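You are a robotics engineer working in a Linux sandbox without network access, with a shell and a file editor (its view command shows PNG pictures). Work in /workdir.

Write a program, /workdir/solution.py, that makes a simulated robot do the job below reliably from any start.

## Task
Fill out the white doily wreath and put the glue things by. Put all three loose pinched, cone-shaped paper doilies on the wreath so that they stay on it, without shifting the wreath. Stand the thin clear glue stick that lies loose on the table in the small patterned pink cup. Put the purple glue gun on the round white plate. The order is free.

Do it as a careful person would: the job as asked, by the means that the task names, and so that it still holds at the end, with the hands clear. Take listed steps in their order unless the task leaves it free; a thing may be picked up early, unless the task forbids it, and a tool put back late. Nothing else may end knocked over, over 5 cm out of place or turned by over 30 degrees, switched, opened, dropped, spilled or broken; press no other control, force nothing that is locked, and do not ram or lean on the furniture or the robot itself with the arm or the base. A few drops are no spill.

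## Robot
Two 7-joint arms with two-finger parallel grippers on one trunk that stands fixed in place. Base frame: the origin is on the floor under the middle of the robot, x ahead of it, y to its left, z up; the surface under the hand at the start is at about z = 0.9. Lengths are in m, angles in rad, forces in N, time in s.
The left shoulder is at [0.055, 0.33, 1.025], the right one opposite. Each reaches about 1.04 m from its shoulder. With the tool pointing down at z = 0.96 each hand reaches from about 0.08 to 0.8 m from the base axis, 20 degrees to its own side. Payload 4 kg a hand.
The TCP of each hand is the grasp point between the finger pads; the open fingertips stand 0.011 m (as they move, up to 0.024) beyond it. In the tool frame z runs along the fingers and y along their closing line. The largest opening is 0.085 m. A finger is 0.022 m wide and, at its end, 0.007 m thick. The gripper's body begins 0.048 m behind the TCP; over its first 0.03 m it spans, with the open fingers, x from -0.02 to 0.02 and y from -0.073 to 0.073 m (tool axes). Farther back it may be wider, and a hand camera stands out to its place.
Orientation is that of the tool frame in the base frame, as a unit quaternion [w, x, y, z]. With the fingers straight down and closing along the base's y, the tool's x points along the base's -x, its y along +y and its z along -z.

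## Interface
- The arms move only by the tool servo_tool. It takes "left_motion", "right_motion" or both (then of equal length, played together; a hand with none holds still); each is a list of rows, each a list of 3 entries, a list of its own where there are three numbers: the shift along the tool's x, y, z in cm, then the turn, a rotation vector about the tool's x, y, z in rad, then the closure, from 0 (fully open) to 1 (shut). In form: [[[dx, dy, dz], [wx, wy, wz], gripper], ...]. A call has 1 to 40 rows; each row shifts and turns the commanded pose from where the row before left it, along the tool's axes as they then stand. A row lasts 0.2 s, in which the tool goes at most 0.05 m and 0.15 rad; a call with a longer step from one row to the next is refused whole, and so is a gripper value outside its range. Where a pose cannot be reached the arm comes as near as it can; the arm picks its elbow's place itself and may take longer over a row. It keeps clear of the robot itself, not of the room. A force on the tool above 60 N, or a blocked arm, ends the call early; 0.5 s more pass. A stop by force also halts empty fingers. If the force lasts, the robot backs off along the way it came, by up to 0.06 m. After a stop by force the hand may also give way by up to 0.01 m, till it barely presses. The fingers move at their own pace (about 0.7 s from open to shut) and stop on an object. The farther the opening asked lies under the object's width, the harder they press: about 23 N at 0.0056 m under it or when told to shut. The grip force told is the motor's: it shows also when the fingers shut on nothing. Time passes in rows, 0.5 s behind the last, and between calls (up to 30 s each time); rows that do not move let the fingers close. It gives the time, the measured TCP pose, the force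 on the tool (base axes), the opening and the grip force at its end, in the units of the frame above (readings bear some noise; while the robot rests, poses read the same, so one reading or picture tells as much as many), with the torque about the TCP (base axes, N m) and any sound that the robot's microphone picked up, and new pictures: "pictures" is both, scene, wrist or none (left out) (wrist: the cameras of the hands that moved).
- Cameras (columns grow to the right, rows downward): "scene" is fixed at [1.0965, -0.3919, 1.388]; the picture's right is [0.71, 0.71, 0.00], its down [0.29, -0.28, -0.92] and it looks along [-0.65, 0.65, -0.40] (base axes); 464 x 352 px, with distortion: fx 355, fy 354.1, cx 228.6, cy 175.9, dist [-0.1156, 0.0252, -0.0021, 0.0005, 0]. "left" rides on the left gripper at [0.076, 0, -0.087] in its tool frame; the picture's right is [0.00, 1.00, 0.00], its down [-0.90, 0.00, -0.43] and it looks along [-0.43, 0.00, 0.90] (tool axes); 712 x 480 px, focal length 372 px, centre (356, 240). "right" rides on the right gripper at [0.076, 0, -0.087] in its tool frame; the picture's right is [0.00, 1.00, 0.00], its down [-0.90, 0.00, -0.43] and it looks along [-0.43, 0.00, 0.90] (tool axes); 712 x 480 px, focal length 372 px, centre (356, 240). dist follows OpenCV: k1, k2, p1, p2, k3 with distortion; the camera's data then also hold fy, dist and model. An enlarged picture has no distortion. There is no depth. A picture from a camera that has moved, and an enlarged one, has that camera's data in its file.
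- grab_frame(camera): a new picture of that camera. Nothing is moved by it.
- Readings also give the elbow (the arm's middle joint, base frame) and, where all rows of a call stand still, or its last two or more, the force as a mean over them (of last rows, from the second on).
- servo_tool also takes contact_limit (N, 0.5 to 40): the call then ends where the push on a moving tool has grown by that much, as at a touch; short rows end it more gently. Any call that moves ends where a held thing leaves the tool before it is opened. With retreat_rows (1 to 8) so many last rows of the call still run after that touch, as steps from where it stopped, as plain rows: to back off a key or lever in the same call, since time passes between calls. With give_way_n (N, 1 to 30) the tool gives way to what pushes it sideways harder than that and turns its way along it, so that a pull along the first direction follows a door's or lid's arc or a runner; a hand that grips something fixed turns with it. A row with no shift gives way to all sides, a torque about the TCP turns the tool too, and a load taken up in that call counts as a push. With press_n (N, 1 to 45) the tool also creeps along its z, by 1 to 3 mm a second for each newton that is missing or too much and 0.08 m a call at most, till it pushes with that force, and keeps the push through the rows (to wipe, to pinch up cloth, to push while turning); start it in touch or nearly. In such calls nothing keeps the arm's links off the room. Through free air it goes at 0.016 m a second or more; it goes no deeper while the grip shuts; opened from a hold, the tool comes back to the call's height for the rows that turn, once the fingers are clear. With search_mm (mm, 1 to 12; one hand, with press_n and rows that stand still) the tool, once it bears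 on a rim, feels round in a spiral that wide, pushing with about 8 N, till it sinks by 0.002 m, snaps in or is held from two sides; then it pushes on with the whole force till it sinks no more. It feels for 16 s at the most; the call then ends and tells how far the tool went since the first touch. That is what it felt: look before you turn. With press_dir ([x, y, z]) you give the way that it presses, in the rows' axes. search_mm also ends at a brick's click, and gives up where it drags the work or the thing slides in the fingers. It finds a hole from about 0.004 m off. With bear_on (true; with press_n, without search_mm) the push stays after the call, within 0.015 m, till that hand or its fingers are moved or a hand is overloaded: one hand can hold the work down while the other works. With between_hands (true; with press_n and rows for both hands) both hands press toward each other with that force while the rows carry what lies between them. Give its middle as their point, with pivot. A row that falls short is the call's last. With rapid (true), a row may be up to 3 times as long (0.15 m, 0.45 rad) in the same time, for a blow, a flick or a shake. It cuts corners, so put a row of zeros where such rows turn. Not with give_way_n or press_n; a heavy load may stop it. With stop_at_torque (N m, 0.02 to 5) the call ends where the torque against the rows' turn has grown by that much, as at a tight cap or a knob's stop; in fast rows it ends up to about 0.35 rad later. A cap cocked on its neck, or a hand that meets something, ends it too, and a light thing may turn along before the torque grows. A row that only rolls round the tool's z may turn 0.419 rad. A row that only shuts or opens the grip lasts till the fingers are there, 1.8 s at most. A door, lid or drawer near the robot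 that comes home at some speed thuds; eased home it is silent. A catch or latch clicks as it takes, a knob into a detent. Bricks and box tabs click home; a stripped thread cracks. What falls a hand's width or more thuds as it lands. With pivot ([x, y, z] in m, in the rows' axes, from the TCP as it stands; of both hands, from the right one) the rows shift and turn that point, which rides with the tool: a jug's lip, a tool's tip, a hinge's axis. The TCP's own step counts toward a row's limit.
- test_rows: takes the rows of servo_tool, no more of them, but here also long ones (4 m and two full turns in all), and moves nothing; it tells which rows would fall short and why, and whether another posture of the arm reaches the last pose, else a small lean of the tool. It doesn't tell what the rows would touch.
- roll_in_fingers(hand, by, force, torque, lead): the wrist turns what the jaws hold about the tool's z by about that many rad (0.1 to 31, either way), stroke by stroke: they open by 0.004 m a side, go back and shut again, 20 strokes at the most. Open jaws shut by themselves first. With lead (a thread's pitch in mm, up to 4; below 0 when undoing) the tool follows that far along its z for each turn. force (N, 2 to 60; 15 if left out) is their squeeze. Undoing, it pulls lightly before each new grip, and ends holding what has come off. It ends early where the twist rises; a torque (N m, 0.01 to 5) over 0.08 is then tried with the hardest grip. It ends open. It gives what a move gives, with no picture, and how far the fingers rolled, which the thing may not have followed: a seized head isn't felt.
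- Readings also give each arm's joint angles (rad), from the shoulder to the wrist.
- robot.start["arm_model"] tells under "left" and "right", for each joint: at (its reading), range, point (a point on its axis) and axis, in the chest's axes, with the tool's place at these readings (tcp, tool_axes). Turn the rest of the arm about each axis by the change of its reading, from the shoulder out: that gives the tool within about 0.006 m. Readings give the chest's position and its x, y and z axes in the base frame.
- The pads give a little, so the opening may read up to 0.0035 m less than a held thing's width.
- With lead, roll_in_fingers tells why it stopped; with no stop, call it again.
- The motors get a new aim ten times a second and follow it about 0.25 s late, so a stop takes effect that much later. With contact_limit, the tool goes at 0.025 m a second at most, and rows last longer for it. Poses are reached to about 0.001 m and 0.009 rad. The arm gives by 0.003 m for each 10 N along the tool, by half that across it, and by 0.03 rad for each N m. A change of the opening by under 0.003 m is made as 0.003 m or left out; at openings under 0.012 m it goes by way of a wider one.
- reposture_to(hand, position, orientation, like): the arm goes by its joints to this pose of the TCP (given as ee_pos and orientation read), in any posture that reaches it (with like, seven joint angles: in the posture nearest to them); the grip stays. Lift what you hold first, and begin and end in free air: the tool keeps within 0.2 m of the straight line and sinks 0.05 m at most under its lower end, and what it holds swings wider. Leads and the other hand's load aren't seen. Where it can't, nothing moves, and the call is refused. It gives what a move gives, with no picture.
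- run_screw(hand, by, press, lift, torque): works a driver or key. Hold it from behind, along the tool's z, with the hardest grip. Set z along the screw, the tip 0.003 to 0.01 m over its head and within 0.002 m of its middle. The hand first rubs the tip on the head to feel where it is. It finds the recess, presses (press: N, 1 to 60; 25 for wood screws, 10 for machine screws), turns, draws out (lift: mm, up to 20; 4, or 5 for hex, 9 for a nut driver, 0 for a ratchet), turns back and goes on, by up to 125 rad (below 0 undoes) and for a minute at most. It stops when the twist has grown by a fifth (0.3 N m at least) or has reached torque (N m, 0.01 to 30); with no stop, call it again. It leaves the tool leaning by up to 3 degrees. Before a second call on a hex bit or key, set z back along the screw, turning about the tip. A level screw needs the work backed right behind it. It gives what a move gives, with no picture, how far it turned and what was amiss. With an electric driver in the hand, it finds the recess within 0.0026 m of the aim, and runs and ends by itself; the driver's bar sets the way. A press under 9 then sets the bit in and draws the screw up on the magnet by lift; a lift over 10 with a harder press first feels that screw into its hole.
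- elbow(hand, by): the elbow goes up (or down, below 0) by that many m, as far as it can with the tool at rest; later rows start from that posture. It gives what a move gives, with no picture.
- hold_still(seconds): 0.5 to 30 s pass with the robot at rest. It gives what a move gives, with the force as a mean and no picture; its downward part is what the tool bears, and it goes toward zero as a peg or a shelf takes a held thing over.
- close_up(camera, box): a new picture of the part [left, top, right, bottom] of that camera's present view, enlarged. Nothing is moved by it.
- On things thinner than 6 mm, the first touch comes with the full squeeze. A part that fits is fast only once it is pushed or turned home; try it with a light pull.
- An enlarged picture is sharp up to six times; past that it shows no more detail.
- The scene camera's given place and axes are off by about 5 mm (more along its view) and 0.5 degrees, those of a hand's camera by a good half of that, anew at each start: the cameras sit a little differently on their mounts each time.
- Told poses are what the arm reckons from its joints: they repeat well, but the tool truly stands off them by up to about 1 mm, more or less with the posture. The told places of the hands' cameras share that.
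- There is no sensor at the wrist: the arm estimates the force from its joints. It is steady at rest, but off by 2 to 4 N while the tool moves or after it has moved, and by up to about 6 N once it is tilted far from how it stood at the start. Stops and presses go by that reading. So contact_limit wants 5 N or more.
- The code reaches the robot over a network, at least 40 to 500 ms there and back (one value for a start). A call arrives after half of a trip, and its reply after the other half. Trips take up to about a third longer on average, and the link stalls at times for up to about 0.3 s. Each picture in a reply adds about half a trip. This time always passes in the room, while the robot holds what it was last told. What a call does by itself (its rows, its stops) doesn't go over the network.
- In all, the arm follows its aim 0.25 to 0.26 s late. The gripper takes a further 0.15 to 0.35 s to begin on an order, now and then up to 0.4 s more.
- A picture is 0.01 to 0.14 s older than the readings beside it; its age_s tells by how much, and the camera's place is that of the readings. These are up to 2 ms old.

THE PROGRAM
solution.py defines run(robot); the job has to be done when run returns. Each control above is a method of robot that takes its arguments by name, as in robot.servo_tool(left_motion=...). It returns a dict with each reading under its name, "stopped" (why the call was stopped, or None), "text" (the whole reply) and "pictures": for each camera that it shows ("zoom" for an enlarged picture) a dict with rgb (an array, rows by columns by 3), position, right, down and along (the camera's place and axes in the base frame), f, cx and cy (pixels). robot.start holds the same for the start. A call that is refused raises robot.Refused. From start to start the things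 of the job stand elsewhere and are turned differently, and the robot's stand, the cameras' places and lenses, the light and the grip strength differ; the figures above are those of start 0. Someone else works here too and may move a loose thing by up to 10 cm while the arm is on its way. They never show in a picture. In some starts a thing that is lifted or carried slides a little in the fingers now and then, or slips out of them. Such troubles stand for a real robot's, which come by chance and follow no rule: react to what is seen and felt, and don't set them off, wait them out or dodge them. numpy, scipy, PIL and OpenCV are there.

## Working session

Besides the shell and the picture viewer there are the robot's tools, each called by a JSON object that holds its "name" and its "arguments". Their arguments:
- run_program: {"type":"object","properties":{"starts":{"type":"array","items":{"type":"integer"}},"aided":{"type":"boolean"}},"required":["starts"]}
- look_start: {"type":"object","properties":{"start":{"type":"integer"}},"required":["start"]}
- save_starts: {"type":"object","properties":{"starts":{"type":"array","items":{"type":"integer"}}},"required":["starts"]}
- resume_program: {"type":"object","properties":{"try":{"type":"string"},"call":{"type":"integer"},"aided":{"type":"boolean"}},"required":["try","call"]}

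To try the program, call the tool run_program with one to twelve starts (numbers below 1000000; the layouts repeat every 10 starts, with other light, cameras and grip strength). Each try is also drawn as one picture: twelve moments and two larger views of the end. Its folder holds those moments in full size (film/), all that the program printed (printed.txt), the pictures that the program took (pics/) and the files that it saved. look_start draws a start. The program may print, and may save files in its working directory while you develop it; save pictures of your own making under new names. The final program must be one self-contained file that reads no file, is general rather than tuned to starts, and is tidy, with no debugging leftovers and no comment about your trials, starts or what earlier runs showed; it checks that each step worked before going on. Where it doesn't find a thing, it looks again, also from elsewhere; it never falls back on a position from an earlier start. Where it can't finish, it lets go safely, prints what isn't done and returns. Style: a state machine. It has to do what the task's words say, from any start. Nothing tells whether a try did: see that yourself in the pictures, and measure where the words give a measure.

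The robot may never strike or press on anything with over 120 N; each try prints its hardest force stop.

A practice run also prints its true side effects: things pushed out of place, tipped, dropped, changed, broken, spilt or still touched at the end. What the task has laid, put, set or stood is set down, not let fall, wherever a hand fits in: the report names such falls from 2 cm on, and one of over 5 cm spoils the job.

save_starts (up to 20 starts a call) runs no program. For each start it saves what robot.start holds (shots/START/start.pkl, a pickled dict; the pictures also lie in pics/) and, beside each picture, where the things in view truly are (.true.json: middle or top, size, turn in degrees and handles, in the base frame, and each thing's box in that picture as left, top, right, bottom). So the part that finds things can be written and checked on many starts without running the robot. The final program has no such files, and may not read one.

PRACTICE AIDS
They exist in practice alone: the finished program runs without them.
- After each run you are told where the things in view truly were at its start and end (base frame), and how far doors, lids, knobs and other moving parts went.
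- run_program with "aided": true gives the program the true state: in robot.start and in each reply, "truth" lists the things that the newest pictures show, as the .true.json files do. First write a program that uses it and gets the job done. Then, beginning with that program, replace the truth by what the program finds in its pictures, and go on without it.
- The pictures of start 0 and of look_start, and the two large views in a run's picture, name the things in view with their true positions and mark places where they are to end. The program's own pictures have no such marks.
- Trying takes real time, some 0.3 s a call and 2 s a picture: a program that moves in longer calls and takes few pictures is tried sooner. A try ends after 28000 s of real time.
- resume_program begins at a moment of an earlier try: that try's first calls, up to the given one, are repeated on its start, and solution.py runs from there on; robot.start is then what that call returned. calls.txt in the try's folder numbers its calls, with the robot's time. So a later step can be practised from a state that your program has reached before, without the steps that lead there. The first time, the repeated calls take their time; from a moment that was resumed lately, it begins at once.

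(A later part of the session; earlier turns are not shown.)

```bash
cd /workdir && cat src/d_plan.py
```

```text
# ---------------------------------------------------------------- what is known of the table

def filled_ring(centre, inner, outer, height):
    x, y = np.mgrid[-outer:outer:0.003, -outer:outer:0.003].reshape(2, -1)
    keep = (np.hypot(x, y) >= inner) & (np.hypot(x, y) <= outer)
    return at_height(centre, TABLE + height) + np.column_stack([x, y, 0 * x])[keep]


def line(a, b, gap=0.01):
    return np.linspace(a, b, int(np.linalg.norm(b - a) / gap) + 2)


class Relief:
    """The heights of the things on the table, widened by a margin."""
    CELL, CORNER, SHAPE = 0.003, np.array([-0.3, -0.9]), np.array([540, 600])

    def __init__(self, points, margin=0.006):
        points = points[points[:, 2] > TABLE + 0.011]
        self.grid = np.zeros(self.SHAPE, np.float32)
        np.maximum.at(self.grid, self.index(points), points[:, 2])
        self.grid = cv2.dilate(self.grid, disc(round(margin / self.CELL)))

    def index(self, points):
        cells = np.clip(((points[..., :2] - self.CORNER) / self.CELL).astype(int), 0, self.SHAPE - 1)
        return cells[..., 0], cells[..., 1]

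    def under(self, points):
        return self.grid[self.index(points)]

    def clashes(self, points):
        return int((points[..., 2] < self.under(points) + 0.004).sum())

    def sunk(self, points):
        """How far the points would have to rise to clear the things and the table."""
        return float((np.maximum(self.under(points), TABLE) - points[:, 2]).max())


class World:
    """The newest sightings of the things, and points on all that stands on the table."""

    def __init__(self):
        self.sightings = {name: [] for name in ("wreath", "plate", "cup", "stick", "gun", "doily")}
        self.cloud = np.empty((0, 3))
        self.bare_wreath = None
        (left, near), (right, far) = WORK_AREA + [[-0.02], [0.02]]
        self.grid = np.mgrid[left:right:0.015, near:far:0.015, TABLE:TABLE + 1].reshape(3, -1).T
        self.is_table = np.zeros(len(self.grid), bool)

    def place(self, name):
        return self.sightings[name][0].centre if self.sightings[name] else None

    def absorb(self, scan):
        """Take in a scan, and tell what it shows by name."""
        new = crowded(thin_out(scan.points, 0.003, 2), 0.009, 5)
        self.cloud = thin_out(np.vstack([self.cloud[scan.not_seen_through(self.cloud)], new]), 0.003)
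        picture = scan.references[0]
        self.is_table |= picture.sample(picture.top, self.grid)
        plate = find_plate(picture)
        found = {"wreath": find_wreath(scan), "plate": plate, "cup": find_cup(picture), "gun": find_gun(scan),
                 "stick": find_stick(picture, plate.centre if plate else self.place("plate"))}
        found = {name: [thing] if thing and in_work_area(thing.centre) else [] for name, thing in found.items()}
        self.sightings.update({name: things for name, things in found.items() if things})
        for stick in found["stick"]:
            self.cloud = away_from(stick.points, self.cloud, 0.008)
        found["doily"] = find_doilies(scan, self.explains(scan.points))
        self.sightings["doily"] = found["doily"] + [
            old for old in self.sightings["doily"]
            if not picture.sample(picture.wood, old.centre)
            and all(apart(old.centre, new.centre) > 0.06 for new in found["doily"])]
        return found

    def explains(self, points):
        """Which of the points belong to the wreath, the plate, the cup or the gun."""
        known = np.zeros(len(points), bool)
        if self.sightings["wreath"]:
            wreath = self.place("wreath")
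            known = apart(points, wreath) < WREATH_RADIUS
            if self.bare_wreath is not None:
                known &= Relief(wreath + self.bare_wreath, margin=0.015).under(points) > 0
        for name, radius, top in (("plate", PLATE_RADIUS, PLATE_HEIGHT), ("cup", CUP_RADIUS + 0.005, STICK_LENGTH),
                                  ("gun", GUN_RADIUS, GUN_HEIGHT)):
            if self.sightings[name]:
                known |= (apart(points, self.place(name)) < radius + 0.005) & (points[:, 2] < TABLE + top + 0.008)
        return known

    def doilies_on_wreath(self, scan):
        """What has come since the first close look at the wreath: the lumps on it, and one in its hole or None."""
        wreath, points = self.place("wreath"), thin_out(scan.points, 0.003, 2)
        points = points[apart(points, wreath) < WREATH_RADIUS]
        if self.bare_wreath is None:
            self.bare_wreath = np.vstack([points, filled_ring(wreath, *RING_SHAPE),
                                          filled_ring(wreath, 0, RING_RADIUS, 0.02)]) - wreath
        before = Relief(wreath + self.bare_wreath, margin=0.009).under(points)
        new = points[(before > 0) & (points[:, 2] > np.maximum(before + 0.008, TABLE + 0.04))]
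        lump = lambda part: SimpleNamespace(centre=at_height(part.mean(0), TABLE), points=part)
        radius = apart(new, wreath)
        sunk = lump(new[radius < HOLE_RADIUS]) if (radius < HOLE_RADIUS - 0.02).sum() > 110 else None
        laid, rest = [], new[radius > RING_SHAPE[0]]
        while len(rest):
            crowd = cKDTree(rest[:, :2]).query_ball_point(rest[:, :2], 0.045, return_length=True)
            if DEBUG: print('   on wreath', len(rest), crowd.max(), rest[crowd.argmax()] - wreath, 'hole', (radius < 0.06).sum())
            if crowd.max() < 150:
                break
            laid.append(lump(rest[apart(rest, rest[crowd.argmax()]) < 0.06]))
            rest = rest[apart(rest, laid[-1].centre) > 0.075]
        return laid, sunk

    def forget(self, name, place):
        self.sightings[name] = [thing for thing in self.sightings[name] if apart(thing.centre, place) > 0.01]

    def relief(self, without=None, margin=0.006):
        """Plain white things give few points, so their shapes are filled in.  without: points to leave out."""
        cloud = self.cloud if without is None else away_from(without, self.cloud, 0.015)
        shapes = {"plate": (0, PLATE_RADIUS, PLATE_HEIGHT), "cup": (0, CUP_RADIUS + 0.004, CUP_HEIGHT + 0.002),
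                  "wreath": RING_SHAPE}
        parts = [filled_ring(self.place(name), *shape) for name, shape in shapes.items() if self.sightings[name]]
        if self.bare_wreath is not None and self.sightings["wreath"]:
            parts.append(self.place("wreath") + self.bare_wreath)
        return Relief(np.vstack([cloud, *parts]), margin)


# ---------------------------------------------------------------- planning grasps

def slanted_grasp(model, relief, centre, along):
    """The easiest grasp at an end of the lying stick, leant so that it can then be stood up; or None."""
    grasps = []
    for outward in (along, -along):
        R = leaning_frame(bearing(outward), SLANT)
        p = centre - (STICK_LENGTH / 2 - STICK_BUTT) * outward - R @ PAD_CORNER
        ease = model.ease((p, R), (p + 0.12 * UP, R))
        if ease > 0.15 and not relief.clashes(p + hand_points(STICK_OPENING) @ R.T):
            grasps.append((ease, p, R))
    ends = centre + np.outer([-1, 1], along) * STICK_LENGTH / 2
    if not grasps or relief.clashes(line(*ends, 0.004)):
        return None
    return max(grasps, key=lambda grasp: grasp[0])


def turning_grasps(model, relief, roomy, stick):
    """Grasps from above on the lying stick as (position, frame, opening), those with most room first."""
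    grasps = []
    for forward, lean in product((stick.along, -stick.along), np.radians([0, 22, -22])):
        R = leaning_frame(bearing(forward), lean)
        p = stick.centre - R @ [-HALF_PAD * np.sign(lean), 0, FINGERTIP]
        if model.ease((p, R), (p + 0.12 * UP, R)) < 0.1:
            continue
        for opening, offset in product((STICK_OPENING, 0.021), np.linspace(-0.044, 0.044, 12)):
            hand = p + offset * forward + hand_points(opening) @ R.T
            cost = (10 * relief.clashes(hand) + 0.3 * roomy.clashes(hand) + abs(offset) / 0.04
                    + 3 * abs(lean) + 40 * (opening < STICK_OPENING))
            grasps.append((cost, p + offset * forward, R, opening))
    return [grasp[1:] for grasp in sorted(grasps, key=lambda grasp: grasp[0])]


def way_out(relief, stick, hand):
    """The shortest slide that frees the stick from what overhangs it, and takes the hand into nothing."""
    for length, direction in product(np.arange(0, 0.1, 0.006), circle(1, 16)):
        rubs = np.array([[relief.clashes(points + shift) for points in (stick.points, hand)]
                         for shift in line(np.zeros(3), length * direction, 0.005)])
        if rubs[-1, 0] == 0 and np.diff(rubs, axis=0).max() <= 0:
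            return length * direction
    return np.zeros(3)


def plan_turning(model, world, stick):
    """A grasp, its opening, the way out, and a pose that lays the stick down so that a slanted grasp fits."""
    relief, roomy = world.relief(), world.relief(margin=0.015)
    unfit = away_from(stick.points, world.grid[~world.is_table], 0.015)
    places = away_from(unfit, np.vstack([stick.centre, world.grid]), STICK_LENGTH / 2 + 0.015)
    room = filled_ring(np.zeros(3), 0, STICK_LENGTH / 2, 0)[::7] * [1, 1, 0]
    places = [place for place in places[np.argsort(apart(places, stick.centre))] if not roomy.clashes(place + room)]

    @lru_cache
    def good_turns(place):
        """The turns after which a slanted grasp fits the stick lying there, best first."""
        grasps = [(slanted_grasp(model, roomy, np.array(place), rotation(angle * UP) @ stick.along), angle)
                  for angle in np.radians(np.arange(-120, 121, 15))]
        ranked = sorted((0.01 * abs(angle) - min(grasp[0], 0.3), angle) for grasp, angle in grasps if grasp)
        return [rotation(angle * UP) for cost, angle in ranked if cost < -0.2]

    for (p, R, opening), place in product(turning_grasps(model, relief, roomy, stick)[:8], places[:80:2]):
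        for spin in good_turns(tuple(place)):
            p1, R1 = place + spin @ (p - stick.centre), spin @ R
            if (model.ease((p1, R1), (p1 + 0.08 * UP, R1)) > 0.18 and model.ease((p, R), (p1, R1)) > 0.05
                    and not roomy.clashes(p1 + hand_points(STICK_OPENING) @ R1.T)):
                return (p, R), opening, way_out(relief, stick, p + hand_points(0.008) @ R.T), (p1, R1)
    raise Setback("there is no room to turn the stick")


def lowered_into(relief, cup, R, tip):
    """The place of the TCP with the stick's tip (from the TCP) just over the cup's floor and the fingers clear."""
    p = cup + (CUP_FLOOR + 0.004) * UP - tip
    return p + max(relief.sunk(p + hand_points(0.022) @ R.T) + 0.003, 0) * UP


def plan_standing(model, relief, cup, grip, along, sides):
    """The easiest pose in which the held stick stands in the cup, and the bearing of its camera side."""
    tip, best = grip + (STICK_LENGTH - STICK_BUTT) * along, (0.03, None)
    for tilt, side in product(np.radians([0, 8, -8]), sides):
        R = leaning_frame(side, tilt - np.arctan2(along[0], along[2]))
        p = lowered_into(relief, cup, R, R @ tip)
        ease = model.ease((p, R), (p + OVER_CUP, R), (p + WELL_OVER_CUP, R)) - 2 * abs(tilt)
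        if ease > best[0] and (p + R @ tip)[2] < TABLE + CUP_FLOOR + 0.017:
            best = ease, (p, R, side)
    if best[1] is None:
        raise Setback("the stick cannot be stood in the cup as it is held")
    return best[1]


def side_view(model, target, side):
    """The easiest pose from which a camera sees the plane through target with that bearing."""
    poses = []
    for angle in np.radians([90, -90, 70, -70, 110, -110]):
        for lean in np.radians([-20, -10]):
            R = leaning_frame(side + angle, lean)
            p = target - R @ (CAMERA + 0.37 * CAMERA_AXIS)
            poses.append((min(model.ease((p, R)), 0.2) + 0.1 * abs(np.sin(angle)) - 0.1 * lean, p, R))
    return max(poses, key=lambda pose: pose[0])[1:]


def pinches(relief, doily):
    """Ways to take the doily's upper edge, and nothing else, between the pads: (position, frame, opening)."""
    points = crowded(doily.points, 0.007, 8)
    top = points[:, 2].max()
    crest = points[(points[:, 2] > Relief(points).under(points) - 0.005) & (points[:, 2] > top - 0.035)]
    seeds = thin_out(crest, 0.011)
    ground = np.maximum(relief.under(seeds[:, None] + circle(0.012, 8)).max(1), TABLE)
    hemmed_in = (relief.under(seeds[:, None] + circle(0.032, 16)) > seeds[:, 2:] - BITE - 0.012).mean(1)
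    points = points[points[:, 2] > seeds[:, 2].min() - BITE - 0.012].astype(np.float32)
    offsets = points - seeds[:, None].astype(np.float32)
    tilts, ranked = np.radians([0, 15, -15, 30, -30, 45, -45]), []
    for azimuth, roll, lean in product(np.radians(np.arange(0, 180, 15)), tilts[:5], tilts):
        R = leaning_frame(azimuth, lean) @ rotation([roll, 0, 0])
        x, y, z = np.moveaxis(offsets @ R.astype(np.float32), -1, 0)
        strip = np.abs(x) < HALF_PAD + 0.002
        edge = np.where(strip & (np.abs(y) < 0.012), z, 0).min(1)
        for opening, cost in ((0.042, 0), (0.08, 4)):
            floor = ground + 0.004 + HALF_PAD * abs(R[2, 0]) + (opening / 2 + 0.008) * abs(R[2, 1])
            tip = np.minimum(edge + BITE, (floor - seeds[:, 2]) / R[2, 2])
            between = strip & (z < tip[:, None]) & (np.abs(y) < opening / 2 + 0.014)
            count = np.maximum(between.sum(1), 1)
            mean = lambda a: (a * between).sum(1) / count
            middle = mean(y)
            off = np.abs(y - middle[:, None])
            in_the_way = (strip & (z < tip[:, None] + 0.003) & (off > opening / 2 - 0.006)
                          & (off < opening / 2 + 0.014)).sum(1)
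            p = seeds + np.outer(middle, R[:, 1]) + np.outer(tip - FINGERTIP, R[:, 2])
            score = (3 * np.minimum(count / 110, 1) - np.sqrt(mean(off ** 2)) / 0.002 - np.abs(mean(x)) / 0.003
                     - 0.4 * in_the_way - (edge + BITE - tip) / 0.006 - apart(p, doily.centre) / 0.025
                     - (top - p[:, 2]) / 0.015 - 2.5 * (roll ** 2 + lean ** 2) - 16 * hemmed_in - cost)
            ranked += [(score[k], p[k], R, opening) for k in np.argsort(-score)[:3]]
    ranked.sort(key=lambda pinch: -pinch[0])
    for score, p, R, opening in ranked[:700]:
        if DEBUG: doily.score = score
        yield p, R, opening
        yield p, R * [-1, -1, 1], opening


def wreath_spots(relief, wreath, taken, source):
    """Places just outside the ring for the next doily, best first: well supported, and leaving room for the rest."""
    spots = wreath + circle(LAYING_RADIUS)
    footprint = filled_ring(np.zeros(3), 0, 0.05, 0)
    level = np.clip((relief.under(spots[:, None] + footprint) - TABLE - 0.04) / 0.05, 0, 1).mean(1)
    worth = level - 0.3 * apart(spots, source)
    free = [k for k in np.argsort(-worth) if all(apart(spots[k], other.centre) > SPACING for other in taken)]
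    roomy = [group for group in combinations(free, max(DOILIES - len(taken), 1))
             if all(apart(spots[a], spots[b]) > SPACING for a, b in combinations(group, 2))]
    group = max(roomy, key=lambda group: worth[list(group)].sum(), default=[])
    if DEBUG: print('   worth', np.round(worth, 2), [int(g) for g in group])
    return spots[sorted(group, key=lambda k: -apart(spots[k], source)) + free[:8]]


def layings(relief, doily, p, R, wreath, spots):
    """Poses that rest the doily so held on one of the spots, each with a place to come down from.

    Lifted paper swings under the fingers.  It is best turned so that the swing runs along the ring,
    and comes down at a slant that undoes the swing.
    """
    swing = at_height(p + 0.012 * R[:, 2] - doily.centre, 0)
    foot = max(doily.points[:, 2].max() - 0.08 - TABLE, 0)
    for spot in spots:
        across_ring = lambda angle: abs(unit(spot - wreath) @ rotation(angle * UP) @ swing)
        for angle in sorted(np.radians(np.arange(-100, 101, 20)), key=lambda a: across_ring(a) / 0.012 + abs(a)):
            spin = rotation(angle * UP)
            laid = spot + (doily.points - doily.centre) @ spin.T
            lift = np.clip(np.percentile(relief.under(laid) - laid[:, 2], 92), 0.068 - foot / 2, 0.105)
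            rest, slant = spot + spin @ (p - doily.centre) + lift * UP, 0.04 * UP - 1.3 * spin @ swing
            if DEBUG: doily.spot, doily.angle, doily.across = spot, angle, across_ring(angle)
            if relief.clashes(laid + lift * UP + slant) < 0.05 * len(laid):
                yield rest, spin @ R, rest + slant


def plan_doily(model, relief, doily, wreath, spots):
    """A pinch, its opening, and a way to lay the doily so held; or None."""
    for p, R, opening in pinches(relief, doily):
        paper, hand = (doily.points - p) @ R, hand_points(opening)
        crushed = sum(((paper > lo - 0.003) & (paper < hi + 0.003)).all(1).sum() for lo, hi in hand_boxes(opening))
        if (crushed > 6 or relief.clashes(p + hand @ R.T)
                or model.ease((p, R), (p - STANDOFF * R[:, 2], R), (p + 0.14 * UP, R)) < 0.12):
            continue
        for p1, R1, above in layings(relief, doily, p, R, wreath, spots):
            if (not relief.clashes(p1 + hand @ R1.T - 0.008 * UP)
                    and model.ease((p1, R1), (above + 0.03 * UP, R1), (p1 - 0.08 * R1[:, 2], R1), (p, R)) > 0.12):
                return (p, R), opening, (p1, R1, above)
    return None


def gun_grasps(gun):
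    """Grasps from above across a part of the body with even sides and no trigger by it, best first."""
    chart = Chart(at_height(gun.centre, gun.top - 0.015), 0.11, 0.001)
    bodies = [ndimage.binary_fill_holes(shrunk(grown(picture.purple, 5), 5)) for picture in gun.pictures]
    rows, ranked = np.arange(chart.n)[:, None], []
    for angle in np.radians(np.arange(0, 180, 3)):
        turned = chart.turned(angle)
        body = np.mean([turned.lay(*pair) for pair in zip(gun.pictures, bodies)], 0) > 0.6
        other = np.min([turned.lay(picture, picture.pale) for picture in gun.pictures], 0) > 0.5
        low, high = body.argmax(0), chart.n - 1 - body[::-1].argmax(0)
        beside = (other & ~grown(body, 3) & (rows > low - 15) & (rows < high + 15)).sum(0)
        for column in range(12, chart.n - 12, 3):
            pad = slice(column - 12, column + 13)
            width = (high[pad].max() - low[pad].min()) * chart.cell
            if width < 0.055:
                middle = (low[pad] + high[pad]) / 2
                p = turned.points((high[pad].max() + low[pad].min()) / 2, column)
                cost = (apart(p, gun.centre) / 0.01 + middle.std() / 0.5 + (high[pad] - low[pad]).std() / 3
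                        + width / 0.005 + min(beside[pad].sum() / 15, 8))
                ranked.append((cost, at_height(p, max(gun.top - 0.018, TABLE + FINGERTIP + 0.002)), angle, width))
    for _, p, angle, width in sorted(ranked, key=lambda grasp: grasp[0])[:150]:
        for opening in (min(width + 0.034, MAX_OPENING), width + 0.018):
            yield p, [leaning_frame(side, 0.0) for side in (angle, angle + np.pi)], opening


def plan_gun(model, relief, gun, plate):
    """A grasp, and the pose in which the gun so held rests on the middle of the plate."""
    for p, frames, opening in gun_grasps(gun):
        hand = hand_points(opening)
        for angle, R in product(np.radians([0, 25, -25, 50, -50]), frames):
            spin = rotation(angle * UP)
            p1, R1 = plate + spin @ (p - gun.centre) + PLATE_FLOOR * UP, spin @ R
            if (not relief.clashes(p + 0.018 * UP * (p[2] < TABLE + 0.04) + hand @ R.T)
                    and model.ease((p, R), (p + 0.1 * UP, R), (p1, R1), (p1 + 0.1 * UP, R1)) > 0.15):
                return (p, R), opening, (p1, R1)
    raise Setback("no grasp on the gun is in reach")
```

```bash
cd /workdir && cat dev/lab.py dev/sub.py dev/ends.py; cat runs/021_start74/printed.txt; ls runs/021_start74/pics | wc -l; ls runs/021_start74/pics | head -5; sed -n 1,70p src/c_find.py
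```

```text
"""offline helpers: exec the sources into one namespace"""
import glob, json, sys, time, os
import numpy as np, cv2
np.set_printoptions(precision=4, suppress=True, linewidth=170)
sys.path.insert(0,'/workdir/dev')
for _f in sorted(glob.glob('/workdir/src/*.py')):
    exec(compile(open(_f).read(), _f, 'exec'))
from vis import cmap, plot3
def raw(path):
    d=json.load(open(path+'.json')); d['rgb']=cv2.imread(path+'.png')[:,:,::-1].copy(); return d
def pose_of(d):
    right,down,along=(np.array(d[k]) for k in ('right','down','along'))
    x=-0.903*down-0.43*along; z=-0.43*down+0.903*along
    u,_,v=np.linalg.svd(np.column_stack([x,right,z])); R=u@v
    return np.array(d['position'])-R@CAMERA,R
def pic(path,opening=0.085,**k):
    d=raw(path); p,R=pose_of(d); return Picture(d,p,R,opening,**k)
def pics(run,nums,opening=0.085,cam='left'):
    return [pic(f'/workdir/runs/{run}/pics/{n:03d}_{cam}',opening) for n in nums]
def bgr(p): return p.rgb[:,:,::-1].copy()
def grey(a): return cv2.cvtColor(np.clip(np.asarray(a,np.float32)*255,0,255).astype(np.uint8),cv2.COLOR_GRAY2BGR)
def sheet(ims,cols,scale=1.0,out='/workdir/tmp/m.png'):
    ims=[cv2.resize(i,None,fx=scale,fy=scale,interpolation=cv2.INTER_AREA if scale<1 else cv2.INTER_NEAREST) if scale!=1 else i for i in ims]
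    h=max(i.shape[0] for i in ims); w=max(i.shape[1] for i in ims); rows=(len(ims)+cols-1)//cols
    M=np.zeros((rows*h,cols*w,3),np.uint8)
    for k,i in enumerate(ims): M[k//cols*h:k//cols*h+i.shape[0],k%cols*w:k%cols*w+i.shape[1]]=i
    cv2.imwrite(out,M)
def classes(p):
    im=np.zeros(p.rgb.shape,np.uint8); im[p.wood]=(40,110,160); im[p.pale]=(220,220,220); im[p.pink]=(120,120,255); im[p.purple]=(200,0,160); return im
import pickle
class Run:
    def __init__(s,name):
        s.dir=f'/workdir/runs/{name}'; s.calls=pickle.load(open(s.dir+'/calls.pkl','rb'))
        s.files={}; last={}
        for k,(n,kw,r) in enumerate(s.calls):
            if isinstance(r,dict):
                if 'left_orientation' in r: last=r
                else: s.calls[k]=(n,kw,{**last,'stopped':None,**r})
        for f in glob.glob(s.dir+'/pics/*.json'):
            if f.endswith('true.json'): continue
            d=json.load(open(f)); s.files.setdefault((os.path.basename(f)[4:-5],tuple(np.round(d['position'],4))),[]).append(f[:-5])
    def file(s,k,cam='left'):
        d=s.calls[k][2]['pictures'][cam]
        c=sorted(s.files[(cam,tuple(np.round(d['position'],4)))],key=lambda f:abs(int(os.path.basename(f)[:3])-k-1))
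        return c[0]
    def reply(s,k):
        r=dict(s.calls[k][2]); r['pictures']={c:dict(d,rgb=cv2.imread(s.file(k,c)+'.png')[:,:,::-1].copy()) for c,d in r['pictures'].items()}
        return r
    def pic(s,k,cam='left'):
        r=s.reply(k)
        return Picture(r['pictures'][cam],np.array(r[cam+'_ee_pos']),from_quaternion(r[cam+'_orientation']),r[cam+'_grip_width'])
    def scan(s,*ks): return Scan([s.pic(k) for k in ks])
    def show(s,a,b,hand='left'):
        for k in range(a,b+1):
            n,kw,r=s.calls[k]
            if isinstance(r,str): print(k,n,'REFUSED',r[:80]); continue
            R=from_quaternion(r[hand+'_orientation'])
            print(k,n[:6],len(kw.get(hand+'_motion',[])),'t%.0f'%r['t'],np.round(r[hand+'_ee_pos'],4),'z',np.round(R[:,2],2),'x',np.round(R[:,0],2),'w',r[hand+'_grip_width'],'F',r[hand+'_contact_force'],list(r['pictures']),(r.get('stopped') or '')[:40], r.get('sound') or r.get('sounds') or '')
import re
def marks(r,w): return [int(re.search(r'#(\d+)',l)[1]) for l in open(r.dir+'/log.txt').read().splitlines() if '] #' in l and w in l]
def _pic(s,k,cam='left'):
    if not hasattr(s,'mount'):
        m=[l for l in open(s.dir+'/log.txt') if l.startswith('mount')]
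        s.mount=np.array(m[0].split('[')[1].split(']')[0].split(),float) if m else np.zeros(3)
    r=s.reply(k)
    return Picture(r['pictures'][cam],np.array(r[cam+'_ee_pos']),from_quaternion(r[cam+'_orientation']),r[cam+'_grip_width'],s.mount*(cam=='left'))
Run.pic=_pic
A,B,C,D,J=('/workdir/src/'+n for n in ('a_core.py','b_vision.py','c_find.py','d_plan.py','e_job.py'))
def sub(p,a,b):
    s=open(p).read(); assert s.count(a)==1,(p,a[:80],s.count(a)); open(p,'w').write(s.replace(a,b))
def cut(p,a,b,new):
    """replace from the start of a up to (not including) b"""
    s=open(p).read(); assert s.count(a)==1,(p,a,s.count(a)); i=s.index(a); j=s.index(b,i+1) if b else len(s)
    open(p,'w').write(s[:i]+new+s[j:])
"""end state of aided runs, from the last truth that shows each thing"""
import pickle,glob,sys,numpy as np
for d in sorted(glob.glob(f'/workdir/runs/{sys.argv[1]}_*')):
    c=pickle.load(open(d+'/calls.pkl','rb')); last={}
    for n,k,r in c:
        if isinstance(r,dict) and r.get('truth'):
            ds=[x for x in r['truth'] if x['name']=='pinched doily']
            if len(ds)==3: last['d']=ds
            for x in r['truth']: last[x['name']]=x
    W=np.array(last['doily wreath']['centre']); f=lambda a,b: round(float(np.linalg.norm((np.array(a)-b)[:2])),3)
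    print(d[-12:],[(f(x['centre'],W),round(np.degrees(np.arctan2(*(np.array(x['centre'])-W)[1::-1]))),x['centre'][2]) for x in last['d']],'wreath yaw',last['doily wreath']['yaw'],
      'stick',f(last['glue stick']['centre'],np.array(last['candle cup']['top'])),last['glue stick']['centre'][2],'gun',f(last['hot glue gun']['centre'],np.array(last['side plate']['centre'])),last['hot glue gun']['centre'][2])
turn_stick: a thing is no longer where it was seen
look_at_doilies: the wreath is nowhere to be seen
All done.
352
000_left.json
000_left.png
000_right.json
000_right.png
000_scene.json


# ---------------------------------------------------------------- finding things

def find_wreath(scan):
    """A broad, high heap of paper with a foam ring on it that is brighter than the paper on either side."""
    picture = scan.references[0]
    paper = np.zeros(picture.grey.shape, bool)
    u, v = picture.project(scan.points[scan.pale & (scan.points[:, 2] > TABLE + 0.035)]).astype(int).T
    paper[v.clip(0, picture.size[1] - 1), u.clip(0, picture.size[0] - 1)] = True
    chart = Chart.level(picture, TABLE + RING_HEIGHT - 0.01, 0.003)
    heap, = chart.rings(picture, grown(paper, 4), (0.06, 0.19))
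    ring, inside, outside = chart.rings(
        picture, picture.grey, (RING_RADIUS - 0.011, RING_RADIUS + 0.011),
        (RING_RADIUS - 0.028, RING_RADIUS - 0.016), (RING_RADIUS + 0.016, RING_RADIUS + 0.028), in_view=0.55)
    centre, score = chart.peak((1 - np.maximum(inside, outside) / ring) * np.clip(heap - 0.3, 0, None))
    if DEBUG: print('ring', centre, score)
    return SimpleNamespace(centre=at_height(centre, TABLE)) if score > 0.015 else None


def find_plate(picture, near=None):
    """A disc of the plate's size with no wood in it and wood round it."""
    chart = Chart.level(picture, TABLE + PLATE_HEIGHT, 0.003, near, 0.25)
    middle, rim, around = chart.rings(
        picture, picture.thing, (0, PLATE_RADIUS - 0.01), (PLATE_RADIUS - 0.009, PLATE_RADIUS - 0.001),
        (PLATE_RADIUS + 0.001, PLATE_RADIUS + 0.009), in_view=0.3)
    centre, score = chart.peak(np.minimum(middle, rim) - around)
    if DEBUG: print('plate', centre, score)
    return SimpleNamespace(centre=at_height(centre, TABLE)) if score > 0.62 else None


def best_rim(picture, near=None, half=0.06):
    """Middle and contrast of what is most like the cup's thin white rim."""
    chart = Chart.level(picture, TABLE + CUP_HEIGHT - 0.001, 0.0012, near, half)
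    rim, inside, outside = chart.rings(
        picture, picture.blue, (CUP_RADIUS - 0.003, CUP_RADIUS), (CUP_RADIUS - 0.009, CUP_RADIUS - 0.005),
        (CUP_RADIUS + 0.0015, CUP_RADIUS + 0.005), in_view=0.7)
    return chart.peak((rim - np.maximum(inside, outside)) / (rim + 40))


def find_cup(picture):
    """Such a rim with pink under it, if the wall shows."""
    centre, contrast = best_rim(picture)
    aside = at_height(picture.position - centre, 0)
    wall = np.array([centre - depth * UP + (CUP_RADIUS - 0.002) * heading(bearing(aside) + angle)
                     for depth in np.linspace(0.015, 0.045, 8) for angle in np.linspace(-0.8, 0.8, 9)])
    from_above = np.linalg.norm(aside) < 0.4 * (picture.position[2] - centre[2])
    if DEBUG: print('cup', centre, contrast, from_above, picture.share(picture.pink, wall))
    if contrast > 0.22 and (from_above or (picture.share(picture.pink, wall) or 0) > 0.15):
        return SimpleNamespace(centre=at_height(centre, TABLE))
    return None


def holds_stick(picture, cup):
    """Whether a bright bar crosses the cup's dark inside, seen from above."""
    chart = Chart(cup + CUP_HEIGHT * UP, 0.03, 0.0005)
    grey = cv2.GaussianBlur(chart.lay(picture, picture.grey), (0, 0), 1.5)
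    radius = apart(chart.points(*np.indices(grey.shape)), cup)
    bar = cv2.morphologyEx(grey, cv2.MORPH_TOPHAT, disc(0.006 / chart.cell))
    rim = np.median(grey[np.abs(radius - CUP_RADIUS + 0.002) < 0.001])
    if DEBUG: print('   bar in cup', np.percentile(bar[radius < 0.014], 94) / rim)
    return np.percentile(bar[radius < 0.014], 94) > 0.16 * rim


def best_bar(picture, layer, chart, angles):
    """Score, middle and bearing of what is most like a lone bright bar of the stick's size."""
    cells = lambda size: int(round(size / chart.cell))
    pair = lambda a, by, axis: (np.roll(a, cells(by), axis), np.roll(a, -cells(by), axis))
    border, found = cells(STICK_LENGTH / 2 + 0.011), []
    for angle in angles:
```

```bash
cd /workdir && cat src/b_vision.py; sed -n 70,241p src/c_find.py
```

```text
# ---------------------------------------------------------------- pictures

def disc(radius):
    return cv2.getStructuringElement(cv2.MORPH_ELLIPSE, (2 * int(radius) + 1,) * 2)


def grown(mask, radius):
    return cv2.dilate(mask.astype(np.uint8), disc(radius)) > 0


def shrunk(mask, radius):
    return ~grown(~mask, radius)


def detail(grey, fine=0.8, coarse=3.0):
    return cv2.GaussianBlur(grey, (0, 0), fine) - cv2.GaussianBlur(grey, (0, 0), coarse)


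class Picture:
    """A hand camera's picture with its geometry and its pixels sorted by colour."""

    def __init__(self, data, tcp, frame, opening, mount=(0, 0, 0)):
        self.rgb = np.ascontiguousarray(data["rgb"][..., :3])
        self.position = data["position"] + frame @ mount
        u, _, v = np.linalg.svd(np.array([data["right"], data["down"], data["along"]], float))
        self.R = u @ v
        self.K = np.array([[data["f"], 0, data["cx"] - 0.5], [0, data["f"], data["cy"] - 0.5], [0, 0, 1]])
        self.size = self.rgb.shape[1::-1]
        self.valid = ~self.own_fingers(tcp, frame, opening)
        self.grey = cv2.cvtColor(self.rgb, cv2.COLOR_RGB2GRAY).astype(np.float32)
        self.sort_colours()

    def own_fingers(self, tcp, frame, opening):
        mask = np.zeros(self.rgb.shape[:2], np.uint8)
        for lo, hi in hand_boxes(opening)[:6]:
            corners = np.stack(np.meshgrid(*zip(lo, hi)), -1).reshape(-1, 3)
            outline = self.project(corners @ frame.T + tcp).astype(np.int32)
            cv2.fillConvexPoly(mask, cv2.convexHull(outline), 1)
        return grown(mask, 14)

    def sort_colours(self):
        """paleness runs from 0 on the wood to 1 on white; the wood sets its scale and that of pink."""
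        r, g, b = cv2.split(cv2.GaussianBlur(self.rgb.astype(np.float32), (0, 0), 0.9))
        yellow = (g - b) / (g + 8)
        red = (r - g) / (r + 8)
        seen = self.valid & (g > 70)
        high = np.percentile(yellow[seen], 90) if seen.any() else 0.4
        wood = (seen & (yellow > max(0.5 * high, 0.17))).astype(np.float32)
        smooth = lambda a: cv2.blur(cv2.blur(a, (61, 61)), (61, 61))
        level = (smooth(yellow * wood) + 0.01 * max(high, 0.3)) / (smooth(wood) + 0.01)
        self.paleness = np.clip((level - yellow) / (0.8 * level), 0, 1)
        self.purple = self.valid & (b - g > 0.16 * b + 6) & (r - g > 0.1 * r + 4)
        self.wood = self.valid & (self.paleness < 0.5)
        self.thing = self.valid & ~self.wood
        blush = red - (red * wood).sum() / (wood.sum() + 1) + 0.15 * self.paleness
        self.pink = self.thing & ~self.purple & (blush > 0.1) & (r > 90)
        self.pale = self.thing & ~self.purple
        self.top = self.wood & (g > 0.55 * np.percentile(g[self.wood], 80)) if self.wood.any() else self.wood
        self.lit = self.purple | self.thing & (g > 0.36 * np.median(g[self.top] if self.top.any() else g))
        self.blue = b

    def project(self, points):
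        q = (np.asarray(points) - self.position) @ self.R.T @ self.K.T
        return q[..., :2] / np.maximum(q[..., 2:], 1e-3)

    def lift(self, u, v, z):
        """The points at height z that the pixels (u, v) show."""
        rays = np.stack([u, v, np.ones_like(u)], -1) @ np.linalg.inv(self.K).T @ self.R
        return self.position + rays * ((z - self.position[2]) / np.minimum(rays[..., 2], -1e-3))[..., None]

    def sample(self, layer, points):
        """The values of a layer where the points show; 0 outside the picture."""
        u, v = np.moveaxis(np.round(self.project(points)).astype(int), -1, 0)
        inside = (u >= 0) & (u < self.size[0]) & (v >= 0) & (v < self.size[1])
        return layer[v * inside, u * inside] * inside

    def share(self, mask, points):
        """Which part of the points in view shows on the mask; None if hardly any are in view."""
        seen = self.sample(self.valid, points).sum()
        return self.sample(mask, points).sum() / seen if seen > 0.1 * len(points) else None

    def still_shows(self, mask, points, tolerance):
        """Whether nearly all of the points that are in view lie on the mask or close by it."""
        reach = tolerance * self.K[0, 0] / np.linalg.norm(points.mean(0) - self.position)
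        gap = cv2.distanceTransform((~mask).astype(np.uint8), cv2.DIST_L2, 3)
        share = self.share(self.valid & (gap < reach), points)
        if DEBUG: print('   still', share)
        return share is None or share > 0.82

    def homography(self, origin, across, down):
        """From the coordinates of a plane to pixels."""
        return self.K @ self.R @ np.column_stack([across, down, origin - self.position])

    def grey_as_seen_by(self, other, z):
        """This picture as it would look from the other's place, were all things at height z."""
        level = lambda p: p.homography(z * UP, [1, 0, 0], [0, 1, 0])
        return cv2.warpPerspective(self.grey, level(self) @ np.linalg.inv(level(other)), other.size,
                                   flags=cv2.INTER_LINEAR | cv2.WARP_INVERSE_MAP)

    def align_with(self, other):
        """Take out small errors of the camera's pose, so that the wood's grain matches in both."""
        a, b = (np.clip(128 + 8 * detail(grey), 0, 255).astype(np.uint8)
                for grey in (other.grey, self.grey_as_seen_by(other, TABLE)))
        marks = cv2.goodFeaturesToTrack(a, 150, 0.02, 12, mask=shrunk(other.top, 12).astype(np.uint8), blockSize=9)
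        if marks is not None:
            found, ok, _ = cv2.calcOpticalFlowPyrLK(a, b, marks, None, winSize=(21, 21), maxLevel=1)
            drift = (found - marks)[ok.ravel() > 0, 0]
            drift = drift[np.abs(drift).max(1) < 3]
            if len(drift) > 15:
                self.K[:2, 2] += np.median(drift, 0)


class Chart:
    """A square patch of a plane on which pictures are laid out to scale."""

    def __init__(self, centre, half, cell, across=(1, 0, 0), down=(0, 1, 0)):
        self.n, self.cell = 2 * int(half / cell) + 1, cell
        self.across, self.down = np.multiply(across, cell), np.multiply(down, cell)
        self.origin = centre - (self.n // 2) * (self.across + self.down)

    @classmethod
    def level(cls, picture, height, cell, near=None, half=0.14):
        """A level chart round a place, or else over all that the picture shows."""
        if near is None:
            near = picture.lift(picture.K[0, 2], picture.K[1, 2], np.float64(height))
            half = min(np.linalg.norm(near - picture.position), 0.5)
        return cls(at_height(near, height), half, cell)

    def turned(self, angle):
        """The same level patch with its rows running along the bearing angle."""
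        middle = self.n // 2
        return Chart(self.points(middle, middle), (middle + 0.5) * self.cell, self.cell,
                     heading(angle), heading(angle + np.pi / 2))

    def lay(self, picture, layer):
        H = picture.homography(self.origin, self.across, self.down)
        return cv2.warpPerspective(layer.astype(np.float32), H, (self.n, self.n),
                                   flags=cv2.INTER_LINEAR | cv2.WARP_INVERSE_MAP)

    def points(self, rows, columns):
        return self.origin + np.multiply.outer(columns, self.across) + np.multiply.outer(rows, self.down)

    def rings(self, picture, layer, *radii, in_view=0.4):
        """Round each cell, the means of a layer between pairs of radii; NaN where too little is seen."""
        seen = self.lay(picture, picture.valid)
        values = self.lay(picture, layer * picture.valid)
        for inner, outer in radii:
            k = int(outer / self.cell) + 1
            r = np.hypot(*np.mgrid[-k:k + 1, -k:k + 1]) * self.cell
            kernel = ((r >= inner) & (r <= outer)).astype(np.float32)
            share, total = (cv2.filter2D(a, -1, kernel / kernel.sum(), borderType=cv2.BORDER_CONSTANT)
                            for a in (seen, values))
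            yield total / np.where(share > in_view, share, np.nan)

    def peak(self, score):
        score = np.nan_to_num(score, nan=-1.0)
        row, column = np.unravel_index(np.argmax(score), score.shape)
        return self.points(row, column), float(score[row, column])


def mount_error(pictures, tcp, frame, opening):
    """How far the camera sits off its told place, in the tool frame, by where the open fingers' dark pads show."""
    picture, brightest = pictures[-1], np.max([picture.grey for picture in pictures], 0)
    equations, misses = [], []
    for side in (-1, 1):
        marks = tcp + (PAD_OUTLINE + [0, side * opening / 2, fingertip_reach(opening)]) @ frame.T
        pixels, depths = picture.project(marks), (marks - picture.position) @ picture.R[2]
        left, top = int(pixels[0, 0]) - 50, int(pixels[1, 1]) - 30
        window = brightest[top:top + 100, left:left + 100]
        labels, _ = ndimage.label(window < np.percentile(window, [10, 70]) @ [0.62, 0.38])
        v, u = np.nonzero(labels == 1 + np.argmax(np.bincount(labels.ravel(), minlength=2)[1:]))
        if not 1000 < len(u) < 6000:
            return np.zeros(3)
        for k, seen in enumerate((left + (u.max() if side < 0 else u.min()), top + v.min())):
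            off_centre = pixels[k, k] - picture.K[k, 2]
            equations.append((off_centre * picture.R[2] - picture.K[k, k] * picture.R[k]) / depths[k])
            misses.append(seen - pixels[k, k])
    error = np.linalg.lstsq(equations, misses, rcond=None)[0] @ frame
    if DEBUG: print('mount', error, np.round(misses, 1))
    return error if np.linalg.norm(error) < 0.011 else np.zeros(3)


def heights_by_stereo(reference, others):
    """The height of what each pixel shows, by a sweep of level planes, and where that is surely a thing's."""
    above = reference.position[2] - TABLE
    baseline = max(np.linalg.norm(o.position - reference.position) for o in others)
    step = 0.7 / (reference.K[0, 0] * baseline)
    nearness = np.arange(1 / (above + 0.08), 1 / max(above - 0.2, 0.6 * above - 0.02, 0.1), step)
    box = lambda a: cv2.blur(a, (7, 7))
    a = reference.grey - 128
    mean_a = box(a)
    spread_a = box(a * a) - mean_a ** 2 + 3
    best, before, top, after, last = np.zeros((5,) + a.shape, np.float32)
    for k, z in enumerate(reference.position[2] - 1 / nearness):
        total = 0
        for other in others:
            b = other.grey_as_seen_by(reference, z) - 128
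            mean_b = box(b)
            match = (box(a * b) - mean_a * mean_b) / np.sqrt(spread_a * (box(b * b) - mean_b ** 2 + 3))
            total = total + np.maximum(match, 0.1)
        score = cv2.blur(total / len(others), (3, 3))
        np.copyto(after, score, where=best == k - 1)
        better = score > top
        for layer, value in ((best, k), (before, last), (top, score)):
            np.copyto(layer, value, where=better)
        last = score
    shift = np.clip(0.5 * (after - before) / np.maximum(2 * top - before - after, 1e-4), -0.5, 0.5)
    z = reference.position[2] - 1 / (nearness[0] + step * (best + shift))
    sure = reference.valid & (best > 0) & (best < len(nearness) - 1) & (top > 0.66)
    points = reference.lift(*np.indices(z.shape)[::-1], z)
    for picture in (reference, *others):
        sure &= picture.sample(picture.lit & shrunk(picture.valid, 3), points)
    levels = np.where(sure, 2 * best, -8).astype(np.int16)
    cv2.filterSpeckles(levels, -8, 60, 3)
    return z, levels > 0


class Scan:
    """Pictures from a small circle of places, and the points of all that is not wood in them."""

    def __init__(self, pictures):
        self.pictures = pictures
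        self.references = pictures[:-1:2]
        for before, picture in zip(pictures, pictures[1:]):
            picture.align_with(before)
        parts = []
        for k, picture in zip(range(0, len(pictures), 2), self.references):
            z, sure = heights_by_stereo(picture, [pictures[k - 1], pictures[k + 1]])
            v, u = np.nonzero(sure & shrunk(picture.thing, 1) & (z > TABLE - 0.006))
            inside = shrunk(picture.pale, 3).astype(np.float32)
            grain = cv2.blur(np.abs(detail(picture.grey, 0.6, 1.6)) * inside, (9, 9)) / (picture.grey + 20)
            parts.append((picture.lift(u, v, z[v, u]), picture.pale[v, u], picture.purple[v, u], grain[v, u]))
        parts = [np.concatenate(part) for part in zip(*parts)]
        real = in_work_area(parts[0]) & self.not_seen_through(parts[0])
        self.points, self.pale, self.purple, self.grain = (part[real] for part in parts)

    def not_seen_through(self, points):
        return ~np.any([picture.sample(shrunk(picture.wood, 2), points) for picture in self.pictures], 0)
    for angle in angles:
        turned = chart.turned(angle)
        laid = turned.lay(picture, layer)
        mean = lambda length, width: cv2.blur(laid, (cells(length) | 1, cells(width) | 1))
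        halves = pair(mean(STICK_LENGTH / 2, 0.005), STICK_LENGTH / 4, 1)
        flanks = pair(mean(STICK_LENGTH, 0.003), 0.008, 0)
        caps = pair(mean(0.008, 0.009), STICK_LENGTH / 2 + 0.007, 1)
        score = (0.5 * np.minimum(*halves) + 0.25 * sum(halves) - 0.3 * np.maximum(*flanks)
                 - 0.2 * sum(flanks) - 0.15 * sum(caps))
        centre, score = turned.peak(np.pad(score[border:-border, border:-border], border))
        found.append((score, centre, angle))
    return max(found, key=lambda bar: bar[0])


def stick_on_line(picture, layer, centre, along):
    """The stick, if the bar there has its size and, unlike the cord, a free end.  layer is 0 where it may hide."""
    lengthwise, crosswise = np.arange(-125, 126) * 0.001, np.arange(-24, 25) * 0.0005
    across = np.cross(UP, along)
    strip = picture.sample(layer, centre + np.multiply.outer(lengthwise, along)[:, None]
                           + np.multiply.outer(crosswise, across))
    runs, _ = ndimage.label(strip[:, 22:27].max(1) >= 0)
    run = np.nonzero(runs == runs[125])[0]
    core, flanks = strip[run, 24], strip[run][:, [8, -9]].max(1)
    clear = strip[run[(core > 0) & (flanks < 0)]]
    if runs[125] == 0 or len(run) < 90 or len(clear) < 20 or (flanks > 0).sum() > 40:
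        return None
    profile = np.median(clear[:, 8:-8], 0)
    width = 0.0005 * (profile > (profile.max() + profile.min()) / 2).sum()
    middles = []
    for end, way in ((run[0], -1), (run[-1], 1)):
        if 16 <= end < 235:
            inside, beyond = strip[end - way * np.arange(2, 8), 24], strip[end + way * np.arange(4, 16)]
            too_long = (core > 0)[np.abs(run - end) > 112][:12].any()
            if (inside > 0).all() and (beyond <= 0).all() and (beyond < 0).mean() > 0.6 and not too_long:
                middles.append(lengthwise[end] - way * STICK_LENGTH / 2)
    if DEBUG: print('   bar', len(run), len(clear), width, middles)
    if not (middles and 0.0052 < width < 0.0092):
        return None
    centre = centre + np.mean(middles) * along
    return SimpleNamespace(centre=at_height(centre, TABLE), along=along,
                           points=centre + np.outer(np.linspace(-0.047, 0.047, 33), along))


def find_stick(picture, plate):
    """A thin pale bar on the wood; part of it may lie under the rim of the plate."""
    def blank(image, outline):
        cv2.fillConvexPoly(image, cv2.convexHull(picture.project(outline).round().astype(np.int32)), 0)

    layer = np.where(picture.wood | picture.lit, picture.paleness - 0.45, 0)
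    if plate is not None:
        blank(layer, plate + PLATE_HEIGHT * UP + circle(PLATE_RADIUS + 0.002))
        layer[picture.purple] = 0.5
    reach = 0.008 * picture.K[0, 0] / (picture.position[2] - TABLE)
    thin = layer * ~grown(shrunk(layer > 0, reach), reach + 2)
    chart = Chart.level(picture, TABLE + STICK_RADIUS, 0.002)
    for _ in range(4):
        _, centre, angle = best_bar(picture, thin, chart, np.arange(0, np.pi, 0.06))
        fine = Chart(centre, 0.075, 0.0005)
        score, centre, angle = best_bar(picture, thin, fine, angle + np.linspace(-0.06, 0.06, 13))
        if DEBUG: print('stick', centre, np.degrees(angle), score)
        if score < 0.2:
            return None
        stick = stick_on_line(picture, layer, centre, heading(angle))
        if stick:
            return stick
        blank(thin, centre + circle(1, 8) * [0.055, 0.012, 0] @ rotation(-angle * UP))
    return None


def find_held_stick(picture, background, tcp, frame, grip):
    """A point on the held stick and its direction, in the tool frame, from side views with and without it."""
    colours = cv2.split(cv2.GaussianBlur(picture.rgb.astype(np.float32) - background.rgb, (0, 0), 1.0))
    stations = np.linspace(0.024, 0.072, 25)[:, None]
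    offsets = np.arange(-17, 18)[:, None, None] * 0.001
    best = (0, None, None)
    for angle in np.radians(np.arange(-10, 101)):
        along = np.array([np.sin(angle), 0, np.cos(angle)])
        across = np.cross([0, 1, 0], along)
        points = tcp + (grip + stations * along + offsets * across) @ frame.T
        strip = ndimage.uniform_filter1d(np.dstack([picture.sample(c, points) for c in colours]), 3, 0)
        middle, left, right = strip[6:-6], strip[:-12], strip[12:]
        ridge = (np.maximum(((middle - left) * (middle - right)).sum(2), 0) ** 0.25).mean(1)
        k = np.argmax(ridge)
        if ridge[k] > best[0]:
            best = ridge[k], grip + offsets[k + 6, 0] * across, along
    if DEBUG: print('held', best, np.degrees(np.arctan2(best[2][0], best[2][2])))
    return best[1:] if best[0] > 3.8 else None


def find_gun(scan):
    """The largest purple patch, with the height of its top."""
    picture = scan.references[0]
    labels, count = ndimage.label(grown(picture.purple, 3))
    if count == 0:
        return None
    patch = labels == 1 + np.argmax(np.bincount(labels.ravel())[1:])
    points = thin_out(scan.points[picture.sample(patch, scan.points) & scan.purple], 0.002)
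    if len(points) < 20:
        return None
    top = np.percentile(points[:, 2], 90)
    v, u = np.nonzero(patch & picture.purple)
    outline = thin_out(picture.lift(u, v, np.full(len(u), (TABLE + top) / 2)), 0.003)
    if DEBUG: print('gun', outline.mean(0), top, len(outline), len(points))
    if len(outline) < 90:
        return None
    return SimpleNamespace(centre=at_height(outline.mean(0), TABLE), outline=outline, points=points, top=top,
                           pictures=scan.pictures)


def apex_of(points):
    """The point through which the tangent planes of a cone's surface pass."""
    near = points[cKDTree(points).query(points, 25)[1]]
    near -= near.mean(1, keepdims=True)
    spread, axes = np.linalg.eigh(near.transpose(0, 2, 1) @ near / 25)
    normals, mean = axes[:, :, 0], points.mean(0)
    weights = flat = 1 / (1 + spread[:, 0] / 0.0006 ** 2)
    for _ in range(8):
        weighted = normals.T * weights
        apex = mean + np.linalg.solve(weighted @ normals + 0.002 * weights.sum() * np.eye(3),
                                      weighted @ ((points - mean) * normals).sum(1))
        weights = flat / (1 + (((points - apex) * normals).sum(1) / 0.004) ** 2)
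    return apex


def extent(points):
    """The sides of the smallest rectangle round the points, seen from above; the shorter first."""
    return sorted(cv2.minAreaRect(points[:, :2].astype(np.float32))[1])


def singled_out(lump):
    """The single doilies in a lump of paper: one that is too long is cut where it hangs together least."""
    if extent(lump)[1] < DOILY_LENGTH:
        return [lump]
    cells = thin_out(lump, 0.007)
    bonds = 1 / (1 + (((cells[:, None] - cells) * [1, 1, 0.5]) ** 2).sum(2) / 0.008 ** 2) ** 3
    scale = bonds.sum(1) ** -0.5
    side = np.linalg.eigh(bonds * np.outer(scale, scale))[1][cKDTree(cells).query(lump)[1], -2] > 0
    return [single for part in (lump[side], lump[~side]) if len(part) > 80 for single in singled_out(part)]


def weighed(points):
    """A doily with the place of its weight, which lies off its middle toward its apex."""
    moments = cv2.moments(cv2.convexHull(points[:, :2].astype(np.float32)))
    middle = np.array([moments["m10"] / moments["m00"], moments["m01"] / moments["m00"], TABLE])
    toward = at_height(apex_of(points) - middle, 0)
    return SimpleNamespace(centre=middle + toward * min(0.42, 0.022 / np.linalg.norm(toward)), points=points)


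def find_doilies(scan, explained):
    """Lumps of lacy paper on the table.  Glare hides the lace, so less of it does for one of just a doily's size."""
    loose = scan.pale & ~explained & (scan.points[:, 2] > TABLE - 0.002) & (scan.points[:, 2] < TABLE + 0.12)
    points, grain, picture = scan.points[loose], scan.grain[loose], scan.references[0]
    if len(points) == 0:
        return []
    cells = ((points[:, :2] - points[:, :2].min(0)) / 0.003).astype(int)
    counts = np.zeros(cells.max(0) + 1, int)
    np.add.at(counts, tuple(cells.T), 1)
    labels, count = ndimage.label(grown(counts > 2, 1), np.ones((3, 3)))
    label, doilies = labels[tuple(cells.T)], []
    for k in np.nonzero(np.bincount(label, minlength=count + 1)[1:] > 300)[0] + 1:
        lump = thin_out(points[label == k], 0.003, 2)
        if len(lump) < 80:
            continue
        narrow, wide = extent(lump)
        foot, top = np.percentile(lump[:, 2], [3, 98]) - TABLE
        around = picture.share(picture.top, at_height(lump.mean(0), TABLE) + circle(0.7 * wide)) or 0
        if DEBUG: print('lump', lump.mean(0), len(lump), 'size %.3f %.3f top %.3f lace %.4f around %.2f' % (narrow, wide, top + TABLE, grain[label == k].mean(), around))
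        plain_to_see = narrow > 0.05 and wide < DOILY_LENGTH and around > 0.5
        if (narrow > 0.022 and 0.04 < wide < 0.27 and foot < 0.04 and 0.033 < top < 0.11 and around > 0.2
                and grain[label == k].mean() > (0.007 if plain_to_see else 0.0135)):
            doilies += map(weighed, singled_out(lump))
    return doilies
```

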